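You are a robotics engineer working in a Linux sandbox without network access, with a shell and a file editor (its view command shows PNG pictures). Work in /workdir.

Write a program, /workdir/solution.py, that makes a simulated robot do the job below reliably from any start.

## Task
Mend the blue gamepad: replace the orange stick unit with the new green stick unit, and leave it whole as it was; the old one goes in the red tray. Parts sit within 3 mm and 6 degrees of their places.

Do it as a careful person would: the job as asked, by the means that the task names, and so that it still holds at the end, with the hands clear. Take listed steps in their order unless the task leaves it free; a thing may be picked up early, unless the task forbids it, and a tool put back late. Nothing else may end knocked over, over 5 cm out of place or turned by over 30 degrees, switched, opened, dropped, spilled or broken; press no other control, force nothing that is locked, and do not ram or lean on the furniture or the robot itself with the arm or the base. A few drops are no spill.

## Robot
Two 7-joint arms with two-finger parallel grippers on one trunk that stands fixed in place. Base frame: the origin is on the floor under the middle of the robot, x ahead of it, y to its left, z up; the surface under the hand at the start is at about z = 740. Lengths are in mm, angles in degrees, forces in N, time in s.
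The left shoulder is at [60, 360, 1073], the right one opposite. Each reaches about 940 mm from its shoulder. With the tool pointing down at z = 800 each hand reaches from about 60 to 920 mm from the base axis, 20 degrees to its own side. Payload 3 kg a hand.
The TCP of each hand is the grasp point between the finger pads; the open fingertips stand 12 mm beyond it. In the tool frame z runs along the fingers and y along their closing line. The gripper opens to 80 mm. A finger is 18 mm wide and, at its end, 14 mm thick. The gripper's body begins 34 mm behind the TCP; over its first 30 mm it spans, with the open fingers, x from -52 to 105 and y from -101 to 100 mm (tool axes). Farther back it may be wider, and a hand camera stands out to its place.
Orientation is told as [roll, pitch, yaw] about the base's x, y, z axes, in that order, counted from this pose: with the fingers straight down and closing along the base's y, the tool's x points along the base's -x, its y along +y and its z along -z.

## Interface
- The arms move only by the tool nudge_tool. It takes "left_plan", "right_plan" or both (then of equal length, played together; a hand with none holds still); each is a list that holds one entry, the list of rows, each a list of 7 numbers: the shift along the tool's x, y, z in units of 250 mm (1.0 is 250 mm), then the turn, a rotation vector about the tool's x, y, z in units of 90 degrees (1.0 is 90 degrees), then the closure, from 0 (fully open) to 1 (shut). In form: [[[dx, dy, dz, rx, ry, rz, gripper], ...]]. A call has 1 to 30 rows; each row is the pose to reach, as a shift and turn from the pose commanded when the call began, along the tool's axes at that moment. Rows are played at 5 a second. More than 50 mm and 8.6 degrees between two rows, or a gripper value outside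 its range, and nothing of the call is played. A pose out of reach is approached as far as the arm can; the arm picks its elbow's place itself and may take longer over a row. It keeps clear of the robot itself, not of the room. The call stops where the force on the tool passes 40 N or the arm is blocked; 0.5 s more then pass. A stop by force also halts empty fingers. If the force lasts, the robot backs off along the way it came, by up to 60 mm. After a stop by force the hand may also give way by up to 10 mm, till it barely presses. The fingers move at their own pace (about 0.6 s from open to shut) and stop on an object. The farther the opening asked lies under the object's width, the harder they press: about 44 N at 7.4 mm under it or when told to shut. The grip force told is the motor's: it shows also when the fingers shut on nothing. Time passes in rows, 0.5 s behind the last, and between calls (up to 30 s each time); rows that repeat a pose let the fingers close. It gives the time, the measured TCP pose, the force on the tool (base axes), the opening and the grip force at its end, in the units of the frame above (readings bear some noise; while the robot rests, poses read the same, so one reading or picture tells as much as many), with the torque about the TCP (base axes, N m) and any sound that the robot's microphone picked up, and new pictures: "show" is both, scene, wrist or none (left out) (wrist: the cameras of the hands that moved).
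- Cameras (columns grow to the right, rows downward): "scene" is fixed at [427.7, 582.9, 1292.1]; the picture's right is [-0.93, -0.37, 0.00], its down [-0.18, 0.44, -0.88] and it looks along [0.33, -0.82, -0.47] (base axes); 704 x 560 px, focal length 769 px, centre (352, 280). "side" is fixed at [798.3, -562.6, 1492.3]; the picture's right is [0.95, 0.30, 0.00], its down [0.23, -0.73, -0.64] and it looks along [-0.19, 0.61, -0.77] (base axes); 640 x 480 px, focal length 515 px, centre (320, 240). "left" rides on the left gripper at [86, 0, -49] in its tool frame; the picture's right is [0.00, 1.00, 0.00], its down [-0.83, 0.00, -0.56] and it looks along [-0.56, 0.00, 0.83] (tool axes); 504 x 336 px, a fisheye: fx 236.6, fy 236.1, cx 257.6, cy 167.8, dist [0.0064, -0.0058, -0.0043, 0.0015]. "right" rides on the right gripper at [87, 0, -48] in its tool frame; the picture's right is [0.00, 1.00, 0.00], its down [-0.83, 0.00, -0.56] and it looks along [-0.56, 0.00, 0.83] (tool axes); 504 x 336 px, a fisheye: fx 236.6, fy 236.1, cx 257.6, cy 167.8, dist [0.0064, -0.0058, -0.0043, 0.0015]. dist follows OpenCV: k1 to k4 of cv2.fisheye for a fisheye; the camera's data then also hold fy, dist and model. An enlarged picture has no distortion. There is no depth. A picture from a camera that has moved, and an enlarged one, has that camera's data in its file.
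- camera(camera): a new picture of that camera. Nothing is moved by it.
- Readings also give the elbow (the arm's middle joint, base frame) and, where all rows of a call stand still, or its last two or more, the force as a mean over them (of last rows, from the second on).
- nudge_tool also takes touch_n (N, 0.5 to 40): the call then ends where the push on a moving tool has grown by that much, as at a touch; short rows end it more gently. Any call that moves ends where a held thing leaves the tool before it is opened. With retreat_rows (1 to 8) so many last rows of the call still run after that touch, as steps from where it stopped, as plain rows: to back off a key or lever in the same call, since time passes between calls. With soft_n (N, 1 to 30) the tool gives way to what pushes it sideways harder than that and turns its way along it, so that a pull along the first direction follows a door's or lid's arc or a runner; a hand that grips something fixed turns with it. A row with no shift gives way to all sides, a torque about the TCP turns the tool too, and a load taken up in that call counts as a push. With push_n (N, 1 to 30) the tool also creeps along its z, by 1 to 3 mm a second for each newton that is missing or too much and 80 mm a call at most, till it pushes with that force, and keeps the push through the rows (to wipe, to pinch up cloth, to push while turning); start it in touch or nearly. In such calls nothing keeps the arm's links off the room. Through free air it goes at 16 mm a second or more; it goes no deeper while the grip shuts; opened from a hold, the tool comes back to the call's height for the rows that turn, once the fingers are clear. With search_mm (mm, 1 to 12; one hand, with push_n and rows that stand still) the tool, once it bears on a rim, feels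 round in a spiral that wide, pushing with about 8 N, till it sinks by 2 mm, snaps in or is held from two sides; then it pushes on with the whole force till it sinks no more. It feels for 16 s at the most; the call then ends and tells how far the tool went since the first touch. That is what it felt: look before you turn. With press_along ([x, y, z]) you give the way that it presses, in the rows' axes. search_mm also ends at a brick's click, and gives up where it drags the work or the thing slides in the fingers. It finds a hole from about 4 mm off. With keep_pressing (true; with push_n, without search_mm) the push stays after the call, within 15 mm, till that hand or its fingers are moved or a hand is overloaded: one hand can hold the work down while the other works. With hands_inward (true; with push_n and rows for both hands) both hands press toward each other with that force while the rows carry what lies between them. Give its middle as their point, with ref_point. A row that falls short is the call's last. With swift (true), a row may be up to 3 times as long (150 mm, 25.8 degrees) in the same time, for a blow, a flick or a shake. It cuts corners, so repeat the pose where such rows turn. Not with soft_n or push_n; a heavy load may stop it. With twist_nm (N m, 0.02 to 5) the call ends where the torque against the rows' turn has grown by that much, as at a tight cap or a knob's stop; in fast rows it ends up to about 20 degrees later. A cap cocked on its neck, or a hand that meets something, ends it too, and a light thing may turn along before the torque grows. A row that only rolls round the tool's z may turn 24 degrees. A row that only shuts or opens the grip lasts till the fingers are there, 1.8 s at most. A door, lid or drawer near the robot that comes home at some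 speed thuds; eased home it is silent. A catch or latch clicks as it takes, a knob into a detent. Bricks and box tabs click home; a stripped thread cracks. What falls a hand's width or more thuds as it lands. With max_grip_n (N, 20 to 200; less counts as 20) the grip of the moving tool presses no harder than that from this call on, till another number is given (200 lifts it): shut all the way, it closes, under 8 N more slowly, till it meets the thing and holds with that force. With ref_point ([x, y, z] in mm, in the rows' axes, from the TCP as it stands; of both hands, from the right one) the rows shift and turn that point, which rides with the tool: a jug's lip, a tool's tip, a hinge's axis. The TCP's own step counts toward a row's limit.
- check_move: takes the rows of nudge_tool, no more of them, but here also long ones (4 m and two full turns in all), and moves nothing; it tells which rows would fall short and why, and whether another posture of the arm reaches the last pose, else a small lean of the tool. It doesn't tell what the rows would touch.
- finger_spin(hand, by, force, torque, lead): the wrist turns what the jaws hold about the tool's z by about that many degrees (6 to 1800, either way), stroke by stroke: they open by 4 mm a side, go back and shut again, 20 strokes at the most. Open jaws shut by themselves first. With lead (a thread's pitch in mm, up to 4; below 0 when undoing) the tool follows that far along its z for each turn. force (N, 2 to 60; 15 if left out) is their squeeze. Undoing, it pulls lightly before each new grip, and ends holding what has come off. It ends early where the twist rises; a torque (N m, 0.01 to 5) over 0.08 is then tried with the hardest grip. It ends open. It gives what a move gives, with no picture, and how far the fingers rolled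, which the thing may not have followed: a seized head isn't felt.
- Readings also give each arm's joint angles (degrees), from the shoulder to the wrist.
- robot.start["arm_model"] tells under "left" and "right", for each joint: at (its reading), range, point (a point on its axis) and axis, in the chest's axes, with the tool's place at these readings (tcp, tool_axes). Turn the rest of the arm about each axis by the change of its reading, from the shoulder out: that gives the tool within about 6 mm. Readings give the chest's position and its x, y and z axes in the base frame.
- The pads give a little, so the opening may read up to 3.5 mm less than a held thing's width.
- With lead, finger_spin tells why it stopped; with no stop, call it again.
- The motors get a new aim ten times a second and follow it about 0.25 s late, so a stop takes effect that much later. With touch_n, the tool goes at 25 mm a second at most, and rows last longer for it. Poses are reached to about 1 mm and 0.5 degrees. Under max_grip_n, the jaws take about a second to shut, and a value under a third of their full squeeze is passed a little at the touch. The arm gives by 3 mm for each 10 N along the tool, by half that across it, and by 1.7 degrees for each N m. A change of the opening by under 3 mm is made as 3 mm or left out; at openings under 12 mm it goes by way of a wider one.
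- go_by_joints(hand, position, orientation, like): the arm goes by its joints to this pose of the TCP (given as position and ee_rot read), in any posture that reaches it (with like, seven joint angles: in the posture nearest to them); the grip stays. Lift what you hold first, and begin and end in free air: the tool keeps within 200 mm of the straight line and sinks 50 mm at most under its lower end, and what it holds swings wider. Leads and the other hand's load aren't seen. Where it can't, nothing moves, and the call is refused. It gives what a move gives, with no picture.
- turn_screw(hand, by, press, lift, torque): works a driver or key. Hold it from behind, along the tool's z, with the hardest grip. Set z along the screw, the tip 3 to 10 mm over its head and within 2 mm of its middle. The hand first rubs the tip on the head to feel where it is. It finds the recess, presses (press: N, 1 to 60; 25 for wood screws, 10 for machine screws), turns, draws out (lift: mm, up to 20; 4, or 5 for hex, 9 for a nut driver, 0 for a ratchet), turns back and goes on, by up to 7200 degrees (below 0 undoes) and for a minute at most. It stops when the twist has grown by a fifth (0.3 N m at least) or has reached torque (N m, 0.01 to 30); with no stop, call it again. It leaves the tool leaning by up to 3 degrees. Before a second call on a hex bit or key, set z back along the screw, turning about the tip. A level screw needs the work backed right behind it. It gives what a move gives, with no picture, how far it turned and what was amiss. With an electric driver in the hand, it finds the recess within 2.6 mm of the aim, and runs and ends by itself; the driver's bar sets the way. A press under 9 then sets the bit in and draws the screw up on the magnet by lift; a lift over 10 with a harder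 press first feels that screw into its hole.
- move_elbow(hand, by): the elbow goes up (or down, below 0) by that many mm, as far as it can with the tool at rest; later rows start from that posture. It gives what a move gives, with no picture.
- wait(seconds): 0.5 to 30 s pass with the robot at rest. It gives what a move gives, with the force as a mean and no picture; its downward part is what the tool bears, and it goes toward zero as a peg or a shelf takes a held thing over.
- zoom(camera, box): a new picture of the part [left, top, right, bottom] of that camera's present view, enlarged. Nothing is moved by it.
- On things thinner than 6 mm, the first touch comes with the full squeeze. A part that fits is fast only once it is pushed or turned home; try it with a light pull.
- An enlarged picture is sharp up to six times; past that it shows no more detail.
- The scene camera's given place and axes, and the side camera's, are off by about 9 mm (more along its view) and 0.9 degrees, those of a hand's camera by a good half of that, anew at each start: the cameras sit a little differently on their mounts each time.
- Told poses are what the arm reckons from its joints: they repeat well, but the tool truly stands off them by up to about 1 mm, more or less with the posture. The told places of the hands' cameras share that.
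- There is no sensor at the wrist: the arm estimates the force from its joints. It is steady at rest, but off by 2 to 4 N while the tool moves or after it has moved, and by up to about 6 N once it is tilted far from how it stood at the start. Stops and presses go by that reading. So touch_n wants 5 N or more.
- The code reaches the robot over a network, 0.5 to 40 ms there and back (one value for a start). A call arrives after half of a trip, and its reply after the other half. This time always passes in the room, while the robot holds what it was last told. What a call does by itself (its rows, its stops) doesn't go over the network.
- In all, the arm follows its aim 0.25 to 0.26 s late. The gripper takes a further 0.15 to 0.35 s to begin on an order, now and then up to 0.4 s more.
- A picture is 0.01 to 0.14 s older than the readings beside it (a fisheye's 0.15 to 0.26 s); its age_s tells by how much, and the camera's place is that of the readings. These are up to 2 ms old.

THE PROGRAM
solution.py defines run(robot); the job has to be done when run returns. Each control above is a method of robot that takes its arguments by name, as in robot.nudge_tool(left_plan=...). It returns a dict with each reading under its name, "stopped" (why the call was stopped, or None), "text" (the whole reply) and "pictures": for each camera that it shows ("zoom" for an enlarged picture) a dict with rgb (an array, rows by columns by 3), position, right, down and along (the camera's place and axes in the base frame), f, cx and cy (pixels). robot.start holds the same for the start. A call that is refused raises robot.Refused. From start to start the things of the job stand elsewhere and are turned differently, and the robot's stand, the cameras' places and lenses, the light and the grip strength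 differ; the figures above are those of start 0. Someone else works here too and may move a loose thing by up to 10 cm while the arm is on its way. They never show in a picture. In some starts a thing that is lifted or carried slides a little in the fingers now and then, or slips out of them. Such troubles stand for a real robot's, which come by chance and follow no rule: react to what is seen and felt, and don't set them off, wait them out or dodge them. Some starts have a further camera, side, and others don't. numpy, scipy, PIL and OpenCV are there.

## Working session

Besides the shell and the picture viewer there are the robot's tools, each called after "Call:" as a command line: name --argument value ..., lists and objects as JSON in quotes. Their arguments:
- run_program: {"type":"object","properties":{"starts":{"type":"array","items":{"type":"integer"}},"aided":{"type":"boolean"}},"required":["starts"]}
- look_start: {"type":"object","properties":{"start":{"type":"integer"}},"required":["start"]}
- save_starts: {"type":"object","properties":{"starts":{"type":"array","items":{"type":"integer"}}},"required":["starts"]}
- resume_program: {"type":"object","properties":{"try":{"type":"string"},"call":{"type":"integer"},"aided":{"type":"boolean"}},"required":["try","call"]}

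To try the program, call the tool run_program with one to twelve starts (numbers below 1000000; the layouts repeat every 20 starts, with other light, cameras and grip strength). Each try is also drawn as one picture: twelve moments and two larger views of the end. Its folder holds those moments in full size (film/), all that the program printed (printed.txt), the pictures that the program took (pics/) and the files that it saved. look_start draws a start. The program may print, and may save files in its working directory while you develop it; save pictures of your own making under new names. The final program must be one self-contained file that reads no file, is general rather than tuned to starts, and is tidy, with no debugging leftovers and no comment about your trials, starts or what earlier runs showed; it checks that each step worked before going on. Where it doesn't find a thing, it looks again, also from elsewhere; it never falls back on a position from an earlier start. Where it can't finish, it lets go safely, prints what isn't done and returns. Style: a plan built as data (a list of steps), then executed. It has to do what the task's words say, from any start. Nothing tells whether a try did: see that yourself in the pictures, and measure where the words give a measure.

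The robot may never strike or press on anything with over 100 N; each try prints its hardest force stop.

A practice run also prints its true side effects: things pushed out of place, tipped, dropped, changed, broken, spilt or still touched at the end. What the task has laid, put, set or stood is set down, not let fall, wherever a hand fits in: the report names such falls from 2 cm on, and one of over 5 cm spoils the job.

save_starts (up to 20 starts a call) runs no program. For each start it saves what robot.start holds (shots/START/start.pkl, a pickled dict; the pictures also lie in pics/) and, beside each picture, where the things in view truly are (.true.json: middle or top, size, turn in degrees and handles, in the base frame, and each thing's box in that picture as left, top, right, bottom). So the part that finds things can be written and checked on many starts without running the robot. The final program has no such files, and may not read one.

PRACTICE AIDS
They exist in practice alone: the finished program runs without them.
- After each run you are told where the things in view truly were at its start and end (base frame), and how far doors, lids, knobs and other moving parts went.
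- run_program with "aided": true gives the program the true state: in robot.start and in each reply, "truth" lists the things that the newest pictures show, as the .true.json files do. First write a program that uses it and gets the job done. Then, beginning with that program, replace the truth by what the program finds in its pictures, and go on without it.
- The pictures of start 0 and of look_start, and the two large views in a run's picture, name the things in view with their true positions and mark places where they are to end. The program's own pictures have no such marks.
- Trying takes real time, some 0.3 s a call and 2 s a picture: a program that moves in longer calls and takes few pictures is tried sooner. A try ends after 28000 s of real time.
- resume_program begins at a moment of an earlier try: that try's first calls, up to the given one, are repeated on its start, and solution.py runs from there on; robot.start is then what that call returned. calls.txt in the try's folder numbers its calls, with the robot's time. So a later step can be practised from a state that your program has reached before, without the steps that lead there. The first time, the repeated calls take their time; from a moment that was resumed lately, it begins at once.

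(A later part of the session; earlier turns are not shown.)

```bash
cd /workdir; sed -n 1,360p src/p6_job.py
```

```text
# ---------------------------------------------------------------- the job

SURE = 0.6          # the share of an outline that has to lie on edges for a thing to count as seen
PITCHES = (-32, -20, -10, 0, 10, 20, 35, 52)    # as far as a hand can lean with its tips on the board
LEANING = (20, 42, 66, 114, 138, 160)           # tilts at which a part may lie against something
LOOKOUTS = ((-40, 0, 180), (-80, 0, 250), (40, -50, 190), (-10, 150, 210), (-10, -170, 210), (-170, 0, 190))
SPARE_BERTHS = ((-60, 150), (-65, -190))        # from the gamepad, like the parts' own
NOOKS = ((-37, 14), (-54, 40), (-72, 68), (-35, 94), (0, 91), (36, 80), (56, 52), (48, 16))     # in its shadow


class Job:
    def __init__(self, robot):
        self.robot = robot
        self.left, self.right = self.hands = Hand(robot, 'left'), Hand(robot, 'right')
        self.parts = {part.name: part for part in (
            ThumbGrip('right thumb grip', THUMB, ['black'], (-65, -215)),
            ThumbGrip('left thumb grip', THUMB, ['black'], (5, -125)),
            Cover('cover', COVER, ['white', 'orange'], (-70, -130)),
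            StickUnit('old unit', unit_shape('orange'), ['orange'], (-85, 0)),
            StickUnit('new unit', unit_shape('green'), ['green'], (-85, 0)),
            StickUnit('sound unit', unit_shape('green'), ['green'], (-90, 50)))}
        seats = {'right thumb grip': SOCKETS[0] @ THUMB_SEAT, 'left thumb grip': SOCKETS[1] @ THUMB_SEAT,
                 'cover': COVER_SEAT, 'sound unit': SOCKETS[0], 'old unit': SOCKETS[1]}
        for name, seat in seats.items():
            self.parts[name].seat = self.parts[name].home = self.parts[name].on(seat)
        self.gamepad = self.board = self.tray = self.overview = None
        self.level = 745.0      # of the board; a guess until it has been measured
        self.surveyed = self.steadying = False

    # ------------------------------------------------------------ what is known

    def set_gamepad(self, pose):
        self.gamepad = pose
        for part in self.parts.values():
            if part.seat:
                part.pose = pose @ part.seat

    def gamepad_body(self, leeway=(0,) * 6, without=None):
        mounted = [moved(part.solids, part.seat) for part in self.parts.values() if part.seat and part is not without]
        return Body(sum(mounted, GAMEPAD), self.gamepad, leeway)

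    def loose_parts(self, without=None):
        return [part for part in self.parts.values() if part.pose and not part.seat and part is not without]

    def surroundings(self, without=None):
        """All that is known to stand on the bench."""
        if not (self.gamepad and self.tray):
            return []
        fixtures = [Body(solids, upright([*patch.pose.p[:2], self.level], patch.pose.yaw))
                    for solids, patch in ((BENCH, self.board), (TRAY, self.tray))]
        loose = [Body(part.solids, part.pose) for part in self.loose_parts(without)]
        return fixtures + loose + [self.gamepad_body(without=without)]

    def in_sight(self, without):
        """Those surroundings that may hide a part."""
        return self.surroundings(without)[1:]

    def bare_place(self, part, berth):
        taken = [(other.pose @ other.centre, 0.7 * other.room) for other in self.loose_parts(part)]
        spot = bare_spot(self.overview, self.board, self.gamepad @ [*berth, 0], part.room, taken)
        return upright([*spot[:2], self.level], self.gamepad.yaw + 70 * part.topples)

    # ------------------------------------------------------------ moving about

    def over_all(self, pose):
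        """The pose, raised until the hand clears everything, however far it opens or shuts."""
        points = np.concatenate([hand_points(opening) for opening in (0, 28, 56, 80)])
        return pose.shifted(max(0, -headway(pose @ points, self.surroundings(), 5).min()) * UP)

    def go(self, hand, goal, exactly=True):
        """Takes a hand to a pose: an empty one high over everything, a loaded one slowly and low."""
        pace = 22 if hand.load else 40
        way = between(hand.aim, goal, pace)
        if np.linalg.norm((goal.p - hand.aim.p)[:2]) > 6 or np.abs(turn_vector(goal.R @ hand.aim.R.T)).max() > 12:
            points, bodies = hand_points(hand.opening), self.surroundings()
            if hand.load:
                points = np.r_[points, hand.load.held @ hand.load.box]
            floor = self.level + (12 if hand.load else 52)
            crossing = [hand.aim] + way
            lacking = [max(0, floor - (pose @ points)[:, 2].min(), -headway(pose @ points, bodies, 8).min())
                       for pose in crossing]
            heights = [pose.p[2] for pose in crossing] + maximum_filter1d(np.array(lacking, float), 3)
            heights = np.minimum(np.maximum.accumulate(heights), np.maximum.accumulate(heights[::-1])[::-1])
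            stops = [hand.aim] + [Pose([*pose.p[:2], z], pose.R) for pose, z in zip(crossing, heights)] + [goal]
            way = [pose for leg in zip(stops, stops[1:]) for pose in between(*leg, pace + 4)]
        if not hand.follow(way) and (exactly or hand.reply['stopped']):
            if hand.grips or not hand.load:
                self.surveyed = False
            raise Trouble(f'the {hand.side} hand did not get where it was sent')

    def withdraw(self, hand):
        if np.linalg.norm(hand.aim.p - hand.rest.p) > 5:
            hand.raise_elbow()
            self.go(hand, hand.rest)

    def call(self, hand):
        """Makes room for a hand to work."""
        if not self.steadying:
            self.withdraw(self.left if hand is self.right else self.right)
        if self.right.calibrated and not hand.calibrated:
            self.calibrate(hand)
        return hand

    def hand_for(self, point):
        return self.right if np.linalg.norm((point - self.right.shoulder)[:2]) < 820 else self.left

    # ------------------------------------------------------------ looking

    def lookouts(self, about):
        """Wide pictures of the bench round a point, from one place after another."""
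        for shift in LOOKOUTS:
            hand = self.call(self.hand_for(about + shift) if self.right.calibrated else self.right)
            hand.raise_elbow()
            self.go(hand, Pose(about + shift, DOWNWARD), exactly=False)
            yield hand, hand.look_wide()

    def find_things(self, view):
        """Finds the board, the tray and, roughly, the gamepad; tells whether all are there."""
        boards = [patch for patch in patches(view, 'board', self.level, (480, 720), 3) if 220 < patch.size[0] < 320]
        if not boards:
            return False
        board = boards[0]
        blue = [patch.points for patch in patches(view, 'blue', self.level + 15, (30, 220), 5)
                if board.reaches(patch.pose.p, -15)]
        trays = [patch for patch in patches(view, 'red', self.level + 20, (85, 135), 3)
                 if board.reaches(patch.pose.p, 40)]
        if not (blue and trays):
            return False
        shell = Patch(np.concatenate(blue))
        if not 130 < shell.size[1] < 200:
            return False
        plate = Body(BENCH[:1], board.pose, (10, 10, 0, 0, 0, 2))
        for slack in (14, 0):
            fit([(view, plate)], slack=slack)
        self.board, self.tray = Patch(plate.pose @ BENCH[0].points), trays[0]
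        self.set_gamepad(upright([*(shell.pose @ [10, 0, 0])[:2], self.level], shell.pose.yaw))
        return True

    def survey(self):
        """Finds the board, the tray and the gamepad."""
        about = self.gamepad.p + 70 * UP if self.gamepad else np.array([640, -40, 820])
        view = next((view for _, view in self.lookouts(about) if self.find_things(view)), None)
        if not view:
            raise Trouble('the board, the gamepad and the tray were not all seen')
        if not self.right.calibrated:
            self.calibrate(self.right)
            self.find_things(view)
        self.visit_gamepad()
        self.overview, self.surveyed = view, True

    def calibrate(self, hand):
        """Finds how a camera sits on its hand, from the hand's own pads and the gamepad."""
        middle, mount = self.gamepad @ [0, 0, 30], hand.camera.pose
        self.go(hand, Pose(middle + [-20, 0, 110], DOWNWARD), exactly=False)
        hand.set_jaws(80)
        wide_open = hand.look(hand.pose.p, 65)
        hand.set_jaws(0)
        shut = hand.look(hand.pose.p, 30)
        hand.set_jaws(36)
        wide_open.hand, shut.hand = hand_shape(80), hand_shape(0)
        gamepad = self.gamepad_body((15, 15, 9, 0, 0, 3))
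        sights = [(hand.look(middle, 90), gamepad), (shut, shut.hand)]

        def likeness(depth):
            hand.camera.pose = mount @ Pose([0, 0, depth])
            return Outline(*sights[0]).slide(24) + Outline(wide_open, wide_open.hand).slide(12)

        hand.camera.pose = mount @ Pose([0, 0, max(range(-28, 29, 4), key=likeness)])
        fit(sights[:1], slack=24)
        fit(sights, slack=8, camera=hand.camera)
        if hand is self.right:
            self.set_gamepad(gamepad.pose)
            self.go(hand, Pose(self.gamepad @ [0, -10, 120], pointing(90)), exactly=False)
            sights.append((hand.look(self.gamepad @ [0, 0, 30], 80), self.gamepad_body((9, 9, 9, 0, 0, 3))))
            fit(sights, slack=10, camera=hand.camera)
        sights.append((wide_open, wide_open.hand))
        for slack in (3, 0):
            fit(sights, slack=slack, camera=hand.camera)
        if min(body.match for _, body in sights) < 0.55:
            hand.camera.pose, self.surveyed = mount, False
            raise Trouble(f'the {hand.side} camera could not be calibrated')
        hand.calibrated = True
        if hand is self.right:
            self.level = np.mean([body.pose.p[2] for _, body in sights if not body.held])

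    def see_gamepad(self, hand, slack=3.0):
        """Measures the gamepad anew from where the hand is."""
        view = hand.look(self.gamepad @ [5, 0, 28], 72)
        body = self.gamepad_body((slack, slack, 0.4, 0, 0, 2))
        others = [Body(hand.load.solids, hand.load.held, held=True)] if hand.load else []
        fit([(view, body)], others, slack)
        fit([(view, body)], others)
        if body.match < 0.5:
            self.surveyed = False
            raise Trouble('the gamepad is not where it was')
        self.set_gamepad(body.pose)

    def visit_gamepad(self):
        hand = self.call(self.right)
        self.go(hand, Pose(self.gamepad @ [-10, 0, 105], pointing(self.gamepad.yaw)), exactly=False)
        self.see_gamepad(hand, 14)

    def see_part(self, hand, part):
        """Measures a part anew from where the hand is; tells whether it is still there."""
        view = hand.look(part.pose @ part.centre, part.room)
        spin = 5 * bool(part.period)
        if part.seat or part.pose.tilt < 0.1:
            leeway = (4, 4, 1 if part.period else 0.1, 0, 0, spin)
        else:
            leeway = (3, 3, 0.2, 1, 1, 3)
        body = best_fit([view], part.solids, [part.pose], leeway, 5.0, self.in_sight(part))
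        if body.match >= SURE:
            part.pose = body.pose
        return body.match >= SURE

    def see_from_above(self, part):
        hand = self.call(self.hand_for(part.pose.p))
        pose = Pose(part.pose.p + 35 * UP, pointing(self.gamepad.yaw + part.yaw))
        self.go(hand, self.over_all(pose), exactly=False)
        hand.set_jaws(max(hand.width, 36))
        return self.see_part(hand, part)

    def see_home(self, part):
        """Tells whether a part sits in its place on the gamepad."""
        part.pose = home = self.gamepad @ part.home
        if self.see_from_above(part) and part.lies_at(home, 2.2, 5):
            part.seat = part.home
        else:
            part.lose(home.p)
        return bool(part.seat)

    def see_load(self, hand):
        """Measures how the part lies in the fingers, toward whose tips it may also have slid."""
        part = hand.load
        view = hand.look(hand.pose @ part.held @ part.centre, part.room)
        if not hand.grips:
            raise Trouble(f'the {part.name} has slipped out of the fingers')
        body = best_fit([view], part.solids, [part.held], part.play, 5.0, held=True)
        lower = [part.held.shifted([0, 0, depth]) for depth in (3, 6, 9, 12)]
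        slid = best_fit([view], part.solids, lower, (0.15, 0.2, 3, *part.play[3:]), 0, held=True)
        if slid.pose.p[2] > max(part.held.p[2], body.pose.p[2]) + 2 and slid.match > body.match - 0.05:
            body = slid
        if body.match >= SURE:
            part.held = body.pose

    def see_tray(self, hand, point):
        """Tells whether the tray's red floor lies all round a point."""
        view = hand.look_wide()
        ring = [[*point[:2], self.level + 4] + turn(angle * UP) @ [22, 0, 0] for angle in range(0, 360, 15)]
        return colour_at(view, 'red', ring).mean() > 0.65

    def identify(self, views, part, point, tilts):
        """The best fit of a part, lying at one of the tilts, on the first view's sight line through a point."""
        eye, bodies = views[0].eye.p, []
        line = eye + np.outer(np.linspace(0.6, 1.3, 100), point - eye)
        heights = headway(line, self.surroundings(part), 0)
        below = (line[:, 2] - heights)[np.argmax(heights < 15)]
        for tilt in tilts:
            guesses = []
            for floor in [below] + [self.level] * int(below > self.level + 3):
                for axes in part.attitudes(tilt):
                    z = floor - ((part.points - part.centre) @ axes[2]).min()
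                    sighted = eye + (point - eye) * (z - eye[2]) / (point[2] - eye[2])
                    middle = sighted if len(views) == 1 else np.r_[point[:2], z]
                    guesses.append(Pose(middle - axes @ part.centre, axes))
            bodies.append(best_fit(views, part.solids, guesses, (9, 9, 3, 9, 9, 9), 18, self.in_sight(part)))
            if np.percentile(headway(bodies[-1].pose @ part.box, self.surroundings(part), 0), 30) < -2:
                bodies[-1].match = 0.0
        return max(bodies, key=Body.evidence)

    def is_taken(self, point, further=()):
        """Whether a point is where another part lies, or one of some further points."""
        known = [part.pose @ part.centre for part in self.parts.values() if part.pose]
        return any(np.linalg.norm(point - other) < 12 for other in (*known, *further))

    def candidates(self, hand, view, part, about, ruled_out):
        """Enlarges whatever has a part's colour in a wide picture, and for a black one the gamepad's shadow;
        gives where it may lie, the likeliest first."""
        points, found = [], []
        for colour in part.colours:
            within = self.board if colour == 'white' else None      # the table is white, too
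            points += [patch.pose.p for patch in patches(view, colour, self.level + 10, SIZES[colour], 5, within)]
        points = [point for point in points
                  if self.board.reaches(point, 120) and (self.board.pose.inverse() @ point)[0] < 160]
        nooks = [self.gamepad @ [x, side * y, 10] for x, y in NOOKS for side in (-1, 1) if 'black' in part.colours]
        points, nooks = (spaced(sorted(some, key=lambda point: np.linalg.norm(point - about)), 14)
                         for some in (points, nooks))
        for point in points[:10] + nooks[:8]:
            body = self.identify([hand.look(point, part.room + 18)], part, point, part.rests)
            if body.match > 0.5 and not self.is_taken(body.pose @ part.centre, ruled_out):
                found.append(body)
                if body.match > 0.88:
                    break
        return spaced([body.pose @ part.centre for body in sorted(found, key=Body.evidence, reverse=True)], 12)

    def viewpoint(self, hand, part, point, yaw):
        """A pose for looking at a point from one side: as low as leaves the line of sight free."""
        for pitch, height in ((-15, 22), (0, 50), (15, 80)):
            pose = self.over_all(Pose(point + (part.radius + height) * UP, pointing(self.gamepad.yaw + yaw, pitch)))
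            sight = np.linspace(point, (pose @ hand.camera.pose).p, 30)[3:]
            if headway(sight, self.in_sight(part), 6).min() > 0:
                break
        return pose

    def examine(self, part, point):
        """Looks at a point from close by and from two sides; gives the part's pose if it lies there."""
        hand, views = self.call(self.hand_for(point)), []
        for yaw in ((-45, 45), (-80, 10), (-10, 80))[part.failed_looks % 3]:
            self.go(hand, self.viewpoint(hand, part, point, yaw), exactly=False)
            hand.set_jaws(80)
            views.append(hand.look(point, part.room + 10))
        body = self.identify(views, part, point, part.rests)
        for tilts in (part.rests, LEANING):
            if 0.45 < body.match < 0.85:
                body = max(body, self.identify(views, part, body.pose @ part.centre, tilts), key=Body.evidence)
        if body.match > 0.7 and not self.is_taken(body.pose @ part.centre):
            return body.pose
        part.failed_looks += 1
        return None

    def search(self, part):
        """Looks over the bench for a part whose place is not known."""
        about = self.gamepad @ [20, 50, 60] if part.last is None else np.r_[part.last[:2], self.level]
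        if part.home and np.linalg.norm((about - self.gamepad @ part.home.p)[:2]) < 10 and self.see_home(part):
            return
        ruled_out = []
        for hand, view in self.lookouts(about):
            for point in self.candidates(hand, view, part, about, ruled_out)[:3]:
                part.pose = self.examine(part, point)
                if part.pose:
                    standing = part.on(upright([*part.pose.p[:2], self.level], part.pose.yaw))
                    if part.lies_at(standing, 2, 5):
                        part.pose = standing
                    return
                ruled_out = ruled_out[-4:] + [point]
        self.surveyed = False
        raise Trouble(f'the {part.name} is nowhere to be seen')

    def tell_units_apart(self):
        """Finds out which socket holds the orange unit."""
        hand = self.call(self.right)
        old, new, sound = (self.parts[name] for name in ('old unit', 'new unit', 'sound unit'))
        self.go(hand, Pose(self.gamepad @ [0, 0, 85], pointing(self.gamepad.yaw)), exactly=False)
        view = hand.look(self.gamepad @ [0, 0, 20], 50)
        rows, columns = np.nonzero(coloured(view, 'orange'))
        spots = self.gamepad.inverse() @ view.on_level(np.c_[columns, rows], self.level + 20)
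        counts = [(np.abs(spots - socket.p)[:, :2] < 14).all(axis=1).sum() for socket in SOCKETS]
        if max(counts) < 3 * min(counts) + 50:
            raise Trouble('the orange unit cannot be told from the other')
        worn = int(np.argmax(counts))
        old.seat = old.home = new.home = old.on(SOCKETS[worn])
        sound.seat = sound.home = sound.on(SOCKETS[1 - worn])
        self.see_gamepad(hand)

    # ------------------------------------------------------------ choosing how to grip and to set down

    def cleared(self, pose, opening, bodies, most):
        """The pose, raised by up to `most` mm so that the hand touches nothing; None if that is too little."""
```

```bash
cd /workdir; sed -n 360,700p src/p6_job.py; cat dev/nook.py
```

```text
        """The pose, raised by up to `most` mm so that the hand touches nothing; None if that is too little."""
        lacking = -headway(pose @ hand_points(opening), bodies, 0.8).min()
        return pose.shifted(max(lacking, 0) * UP) if lacking <= most else None

    def ways_to_grip(self, part):
        """Hands, holds and tool axes for taking a part, the best first. One that lies askew is best
        taken so that the wrist can swing it as near to upright as possible."""
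        usual = (part.pose if part.period and part.pose.tilt < 40 else self.gamepad).yaw + part.yaw
        if self.steadying:
            return [(self.right, part.holds[0], pointing(usual, -15))]
        options = []
        for yaw in wrap(usual + np.arange(0, 360, 5)):
            for pitch in PITCHES if abs(yaw) < 100 else ():
                axes = pointing(yaw, pitch)
                local = axes.T @ part.pose.R
                lean = pitch_of(local[:, 2])
                for rank, hold in enumerate(part.holds):
                    skew = np.degrees(np.arccos(min(1, abs(local[1] @ hold.line))) if hold.line
                                      else np.arcsin(min(1, abs(local[1, 2]))))
                    cost = 0.3 * abs(pitch) + 3 * skew + 40 * rank + 0.3 * abs(wrap(yaw - usual, part.period or 360))
                    cost += 600 if hold.line == LENGTHWISE else (
                        3 * max(lean - PITCHES[-1], PITCHES[0] - lean, 0) + min(abs(lean), 60))
                    cost += 60 * sum(np.abs(failed - axes).max() < 0.3 for failed in part.failed_grips)
                    if skew < 28:
                        options += [(cost + 45 * (hand is self.left), hand, hold, axes) for hand in self.hands]
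        return [option[1:] for option in sorted(options, key=lambda option: option[0])]

    def plan_grip(self, part):
        """The hand, the hold and the tool's pose for taking a part. Where room is short,
        the fingers are opened less widely and may take it with the sides of their pads."""
        askew, ways, bodies = part.pose.tilt > 6, self.ways_to_grip(part), self.surroundings(part)
        for narrow, aside in ((False, 0), (True, 0), (True, -5), (True, 5)):
            for hand, hold, axes in ways:
                core = part.pose @ [0, 0, hold.core * (askew or hold is not part.holds[0])]
                grip = Pose(core + aside * axes[:, 0], axes)
                grip.p[2] = max(grip.p[2], (part.pose @ part.points)[:, 2].max() - 20)
                hold = hold._replace(gap=hold.width + 7) if narrow else hold
                if np.linalg.norm(grip @ [0, 0, -210] - hand.shoulder) < 805:
                    grip = self.cleared(grip, hold.gap, bodies, 13 + 3 * narrow if askew else 3 + 3 * narrow)
                    if grip and hand.reaches(grip):
                        return hand, hold, grip
        part.lose(part.pose.p)
        raise Trouble(f'the {part.name} lies where no hand can take it')

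    def placements(self, hand, where):
        """Poses in which a hand can set its part down, the best first."""
        part = hand.load
        lean = pitch_of(part.held.R[:, 2])
        if where == 'board':
            berths = np.roll((part.berth, *SPARE_BERTHS), -part.topples, axis=0)
            places = [part.on(self.bare_place(part, berth)) for berth in berths]
            pitches = {np.clip(lean, low, high) for low, high in zip(PITCHES[:3], PITCHES[::-1])}
        else:
            places = [self.gamepad @ part.home if where == 'home' else
                      part.on(upright([*self.tray.pose.p[:2], self.level + 4], self.gamepad.yaw))]
            pitches = [lean] if abs(lean) < 26 and part.hold is part.holds[0] else []
        twist = (Pose(R=pointing(0, lean)) @ part.held).yaw if part.period else -part.yaw
        step = part.period if part.period and where == 'home' else 15
        options = [(40 * rank + 4 * abs(lean - pitch) + 0.5 * abs(wrap(spin, 180)) + 0.1 * abs(yaw - part.yaw),
                    place, pointing(yaw, pitch))
                   for rank, place in enumerate(places) for pitch in pitches for spin in range(0, 360, step)
                   for yaw in [wrap(place.yaw - twist + spin)] if abs(yaw) < 105]
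        bodies = self.surroundings()
        for _, place, axes in sorted(options, key=lambda option: option[0]):
            carried = Pose(R=axes) @ part.held
            shift = place @ part.centre - carried @ part.centre
            shift[2] = place.p[2] - part.height - (carried @ part.points)[:, 2].min()
            goal = Pose(shift, axes)
            cleared = self.cleared(goal, part.hold.gap, bodies, 6 if where == 'board' else 2.5)
            if cleared and hand.reaches(cleared):
                yield cleared if where == 'board' else goal

    def placement(self, hand, where):
        goal = next(self.placements(hand, where), None)
        if not goal:
            raise Trouble(f'the {hand.load.name} cannot be set down as it is held')
        return goal

    # ------------------------------------------------------------ handling

    def steady_gamepad(self):
        """The left hand presses the gamepad down on the bare shell beside the cover."""
        hand = self.left
        self.visit_gamepad()
        self.withdraw(self.right)
        hand.set_jaws(0)
        axes = pointing(self.gamepad.yaw + 90, 60)
        touch = Pose(self.gamepad @ [-18, 49, 26] - 12 * axes[:, 2] + 9 * axes[:, 0], axes)
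        self.go(hand, touch.shifted([0, 60, 120]))
        self.steadying = True
        hand.move(touch.shifted(8 * UP))
        hand.move(touch.shifted(-3 * UP), pace=3, touch_n=5)
        hand.move(hand.aim, dwell=8, push_n=24, keep_pressing=True, press_along=list(axes.T @ -UP))
        if abs(hand.pose.p[2] - touch.p[2]) > 5:
            self.surveyed = False
            raise Trouble('the left hand does not rest on the gamepad')

    def free_gamepad(self):
        if self.steadying:
            self.steadying = False
            self.left.rise(28, pace=8)
            self.left.move(self.left.aim.shifted([0, 60, 100]))
            self.withdraw(self.left)

    def line_up(self, part):
        """Brings a hand over a part and measures it from there; gives the grip to take it with."""
        hand, hold, grip = self.plan_grip(part)
        for _ in range(3):
            top = (part.pose @ part.points)[:, 2].max()
            pitch = pitch_of(grip.R[2])
            hover = Pose([*grip.p[:2], top + 24], grip.R @ turn([0, np.clip(pitch, -15, 15) - pitch, 0]))
            self.go(self.call(hand), self.over_all(hover), exactly=False)
            hand.set_jaws(hold.gap)
            if part.seat:
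                self.see_gamepad(hand)
            elif not self.see_part(hand, part):
                part.lose(part.pose.p)
                raise Trouble(f'the {part.name} is no longer where it was')
            looker, (hand, hold, grip) = hand, self.plan_grip(part)
            if hand is looker and np.linalg.norm((grip.p - hover.p)[:2]) < 4:
                break
        return self.call(hand), hold, grip

    def take(self, part):
        if part.seat and isinstance(part, Cover):
            self.steady_gamepad()
        hand, hold, grip = self.line_up(part)
        hand.set_jaws(hold.gap)
        self.go(hand, self.over_all(Pose([*grip.p[:2], (part.pose @ part.points)[:, 2].max() + 19], grip.R)))
        hand.move(grip, pace=6, touch_n=8)
        part.failed_grips += [grip.R] * (not part.seat)
        if np.linalg.norm(hand.pose.p - grip.p) > 2.5:
            part.lose(part.pose.p)
            raise Trouble(f'the fingers met something on the way to the {part.name}')
        hand.set_jaws(hold.shut, max_grip_n=45)
        if not hand.grips or abs(hand.opening - hold.width) > 3:
            hand.set_jaws(hold.gap)
            part.lose(part.pose.p)
            raise Trouble(f'the fingers did not shut on the {part.name}')
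        hand.load, part.hold, part.held = part, hold, squared(hand.pose.inverse() @ part.pose, hold.line)
        mounted, part.failed_grips = part.seat, []
        part.lose(part.pose.p)
        for height, pace in ((12, 3), (36, 12))[:2 if mounted else 1]:
            if not any(hand.grips and hand.move(grip.shifted(height * UP), pace) for _ in range(2)):
                hand.set_jaws(hold.gap)
                raise Trouble(f'the {part.name} did not come up with the hand')
        self.free_gamepad()
        self.see_load(hand)
        return hand

    def put(self, hand, where):
        part = hand.load
        lift = {'home': part.lift, 'tray': 24, 'board': 12}[where]
        hover = self.placement(hand, where).shifted(lift * UP)
        if where == 'home':
            self.go(hand, hover.shifted(-1.75 * part.lift * hover.R[:, 0] + 30 * UP), exactly=False)
            self.see_gamepad(hand)
            hover = self.placement(hand, where).shifted(lift * UP)
        self.go(hand, hover)
        if where == 'tray' and not self.see_tray(hand, hand.pose @ part.held @ part.centre):
            self.surveyed = False
            raise Trouble('the tray is not where it was')
        self.see_load(hand)
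        goal = self.placement(hand, where)
        self.go(hand, goal.shifted((lift - 3) * UP))
        hand.move(goal.shifted(-1.5 * UP), pace=4, touch_n=7)
        allowed = goal.p[2] + (part.proud if where == 'home' else 12)
        for feeling in ({}, {'search_mm': 2}) if where == 'home' else ():
            if hand.grips and hand.pose.p[2] > allowed:
                hand.push(12, **feeling)
        if not hand.grips or hand.pose.p[2] > allowed:
            if hand.grips and where != 'home':
                self.surveyed = False
            raise Trouble(f'the {part.name} did not go down into its place')
        self.release(hand, goal @ part.held)
        if where == 'home':
            self.seat(hand, part)

    def release(self, hand, place):
        """Lets go of the part at a place and sees that it stays there."""
        part = hand.load
        hand.set_jaws(part.hold.gap)
        hand.rise((place @ part.points)[:, 2].max() + 24 - hand.aim.p[2])
        hand.load, part.pose = None, upright(place.p, place.yaw)
        if place.tilt < 20 and self.see_part(hand, part):
            part.topples = 0
            return
        part.topples += 1
        part.lose(place.p)
        hand.set_jaws(part.hold.shut)
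        if hand.grips:
            hand.load = part
            raise Trouble(f'the {part.name} clings to a finger')

    def seat(self, hand, part):
        """Presses on top of a part on the gamepad with the shut fingers, and checks how it sits."""
        home = self.gamepad @ part.home
        if part.pose and part.press and part.lies_at(home, 7, 10):
            top = Pose(home @ [0, 0, part.top + 12], hand.aim.R @ turn([0, -pitch_of(hand.aim.R[2]), 0]))
            hand.set_jaws(0)
            self.go(hand, top.shifted(12 * UP))
            hand.move(top.shifted(-3 * UP), pace=3, touch_n=6)
            if isinstance(part, Cover):
                for force in (part.press, 30, 30):
                    if not hand.snapped:
                        hand.push(force, soft_n=1.5)
            else:
                hand.push(part.press)
            hand.move(top.shifted(16 * UP), pace=15)
            hand.set_jaws(60)
            part.pose = home
            if not self.see_part(hand, part):
                part.pose = None
        if not (part.pose and part.lies_at(home, 2.2, 5)):
            part.lose(home.p)
            raise Trouble(f'the {part.name} is not seen in its place')
        part.seat = part.home
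        if isinstance(part, Cover) and not hand.snapped:
            raise Trouble('the cover has not snapped in')

    def bring(self, name, where):
        """Takes a part to its place: on the 'board', in the 'tray' or 'home' on the gamepad.
        A part that is not held fit for that place is first stood on the board."""
        part = self.parts[name]
        for _ in range(5):
            hand = next((hand for hand in self.hands if hand.load is part), None)
            if not hand:
                if not part.pose:
                    self.search(part)
                if where == 'tray' and self.tray.reaches(part.pose @ part.centre, -12):
                    return
                hand = self.take(part)
                hand.snapped = False
            stop = where if next(self.placements(hand, where), None) else 'board'
            self.put(hand, stop)
            if stop == where and part.pose:
                return
        raise Trouble(f'the {name} did not stay upright')

    def check(self, name, where):
        """Looks whether a part is still in its place, and brings it back if it is not."""
        part = self.parts[name]
        if where == 'tray' and part.pose and not self.see_from_above(part):
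            part.lose(part.pose.p)
        if where == 'tray' or not (part.seat and self.see_home(part)):
            self.bring(name, where)

    def clear_hands(self):
        for hand in self.hands:
            self.withdraw(hand)

    # ------------------------------------------------------------ when a step has failed

    def recover(self):
        """Notes what has slipped away, and lifts the hands off the work."""
        self.free_gamepad()
        for hand in self.hands:
            hand.read(self.robot.wait(seconds=0.5))
            if hand.load and not hand.grips:
                hand.load.lose(hand.pose.p)
                hand.load = None
            if hand.pose.p[2] < self.level + 90:
                hand.rise(hand.load.lift if hand.load else 40, pace=8)

    def give_up(self):
        """Sets down whatever is held and takes the hands away."""
        quietly = suppress(Trouble, self.robot.Refused)
        with quietly:
            self.recover()
        for hand in self.hands:
            if hand.load:
                with quietly:
                    self.put(hand, 'board')
            if hand.load and hand.grips:
                hand.move(Pose([*hand.aim.p[:2], self.level], hand.aim.R), pace=5, touch_n=6)
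                hand.set_jaws(hand.load.hold.gap)
                hand.rise(50)
            hand.load = None
            with quietly:
                self.withdraw(hand)


PLAN = [
    ('stand the green unit ready', 'bring', 'new unit', 'board'),
    ('take off the right thumb grip', 'bring', 'right thumb grip', 'board'),
    ('take off the left thumb grip', 'bring', 'left thumb grip', 'board'),
    ('take off the cover', 'bring', 'cover', 'board'),
    ('find the orange unit', 'tell_units_apart'),
    ('put the orange unit in the tray', 'bring', 'old unit', 'tray'),
    ('fit the green unit', 'bring', 'new unit', 'home'),
    ('check the other unit', 'check', 'sound unit', 'home'),
    ('snap the cover on', 'bring', 'cover', 'home'),
    ('put on the left thumb grip', 'bring', 'left thumb grip', 'home'),
    ('put on the right thumb grip', 'bring', 'right thumb grip', 'home'),
    ('check the left thumb grip', 'check', 'left thumb grip', 'home'),
    ('check the tray', 'check', 'old unit', 'tray'),
    ('take the hands away', 'clear_hands'),
]
ATTEMPTS = 8
PATIENCE = 3000     # seconds after which a failed step is no longer tried again


def accomplish(job, action, *arguments):
    """Carries out one step of the plan, anew after each mishap; tells whether it is done."""
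    for attempt in range(ATTEMPTS):
        try:
            if attempt:
                job.recover()
            if not job.surveyed or attempt % 3 == 2:
                job.survey()
            getattr(job, action)(*arguments)
            return True
        except (Trouble, job.robot.Refused) as trouble:
            print(f'Hitch: {trouble}')
        if max(hand.reply['time_s'] for hand in job.hands) > PATIENCE:
            break
    return False


def run(robot):
    job = Job(robot)
    for number, (_, *step) in enumerate(PLAN):
        if not accomplish(job, *step):
            job.give_up()
            print('Not done:', '; '.join(words for words, *_ in PLAN[number:]))
            return
    print('The gamepad is mended.')

import random as _rnd
def _run(robot):
    job=Job(robot); r=_rnd.Random(int(abs(robot.start['right_position'][0]*1000))+SEED)
    names=[n for n in NAMES if accomplish(job,'bring',n,'board')]
    r.shuffle(names)
    for k in range(COUNT):
        if not names or _time.time()-_T0>1500: break
        name=names[k%len(names)]; part=job.parts[name]
        try:
            if not part.pose: job.search(part)
            hand=job.take(part)
            x,y=r.choice(SPOTS); target=job.gamepad@[x+r.uniform(-3,3),r.choice((-1,1))*(y+r.uniform(-3,3)),0]
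            axes=pointing(r.uniform(-90,90),r.choice(TILTS)); carried=Pose(R=axes)@part.held
            pose=Pose(target-carried@part.centre,axes)
            pts=np.r_[hand_points(part.hold.gap),part.held@part.box]
            pose=pose.shifted((2-headway(pose@pts,job.surroundings(),1).min())*UP)
            if not hand.reaches(pose): axes=pointing(r.choice((-85,85)),pitch_of(axes[2])); pose=Pose(target-Pose(R=axes)@part.held@part.centre,axes); pose=pose.shifted((2-headway(pose@pts,job.surroundings(),1).min())*UP)
            job.go(hand,pose.shifted(25*UP)); hand.move(pose,pace=8,touch_n=8)
            hand.set_jaws(part.hold.gap); hand.load=None; part.lose(hand.pose.p); hand.rise(50)
            hand.look_wide(); log('@@@@@ laid',name,(job.gamepad.inverse()@target).round(0),_tr(target,30))
        except (Trouble,robot.Refused) as t: job.recover()
        ok=accomplish(job,'bring',name,'board'); log('@@@@@ result',ok)
        if not ok: names.remove(name); job.give_up()
    job.give_up()
_pg=Job.plan_grip
def _pg2(self,part):
    t=_time.process_time(); o=_pg(self,part); log('     plan',part.name,o[0].side,o[1],f'tilt {part.pose.tilt:.0f}',(o[2].inverse()@part.pose).p.round(1),f'{_time.process_time()-t:.1f}s'); return o
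Job.plan_grip=_pg2
SEED=2; COUNT=6; NAMES=['right thumb grip','new unit']; TILTS=(-30,0,45,52,52)
SPOTS=((-37,14),(-38,24),(-50,38),(-35,95),(0,92),(36,81),(57,52),(48,18),(48,5))
```

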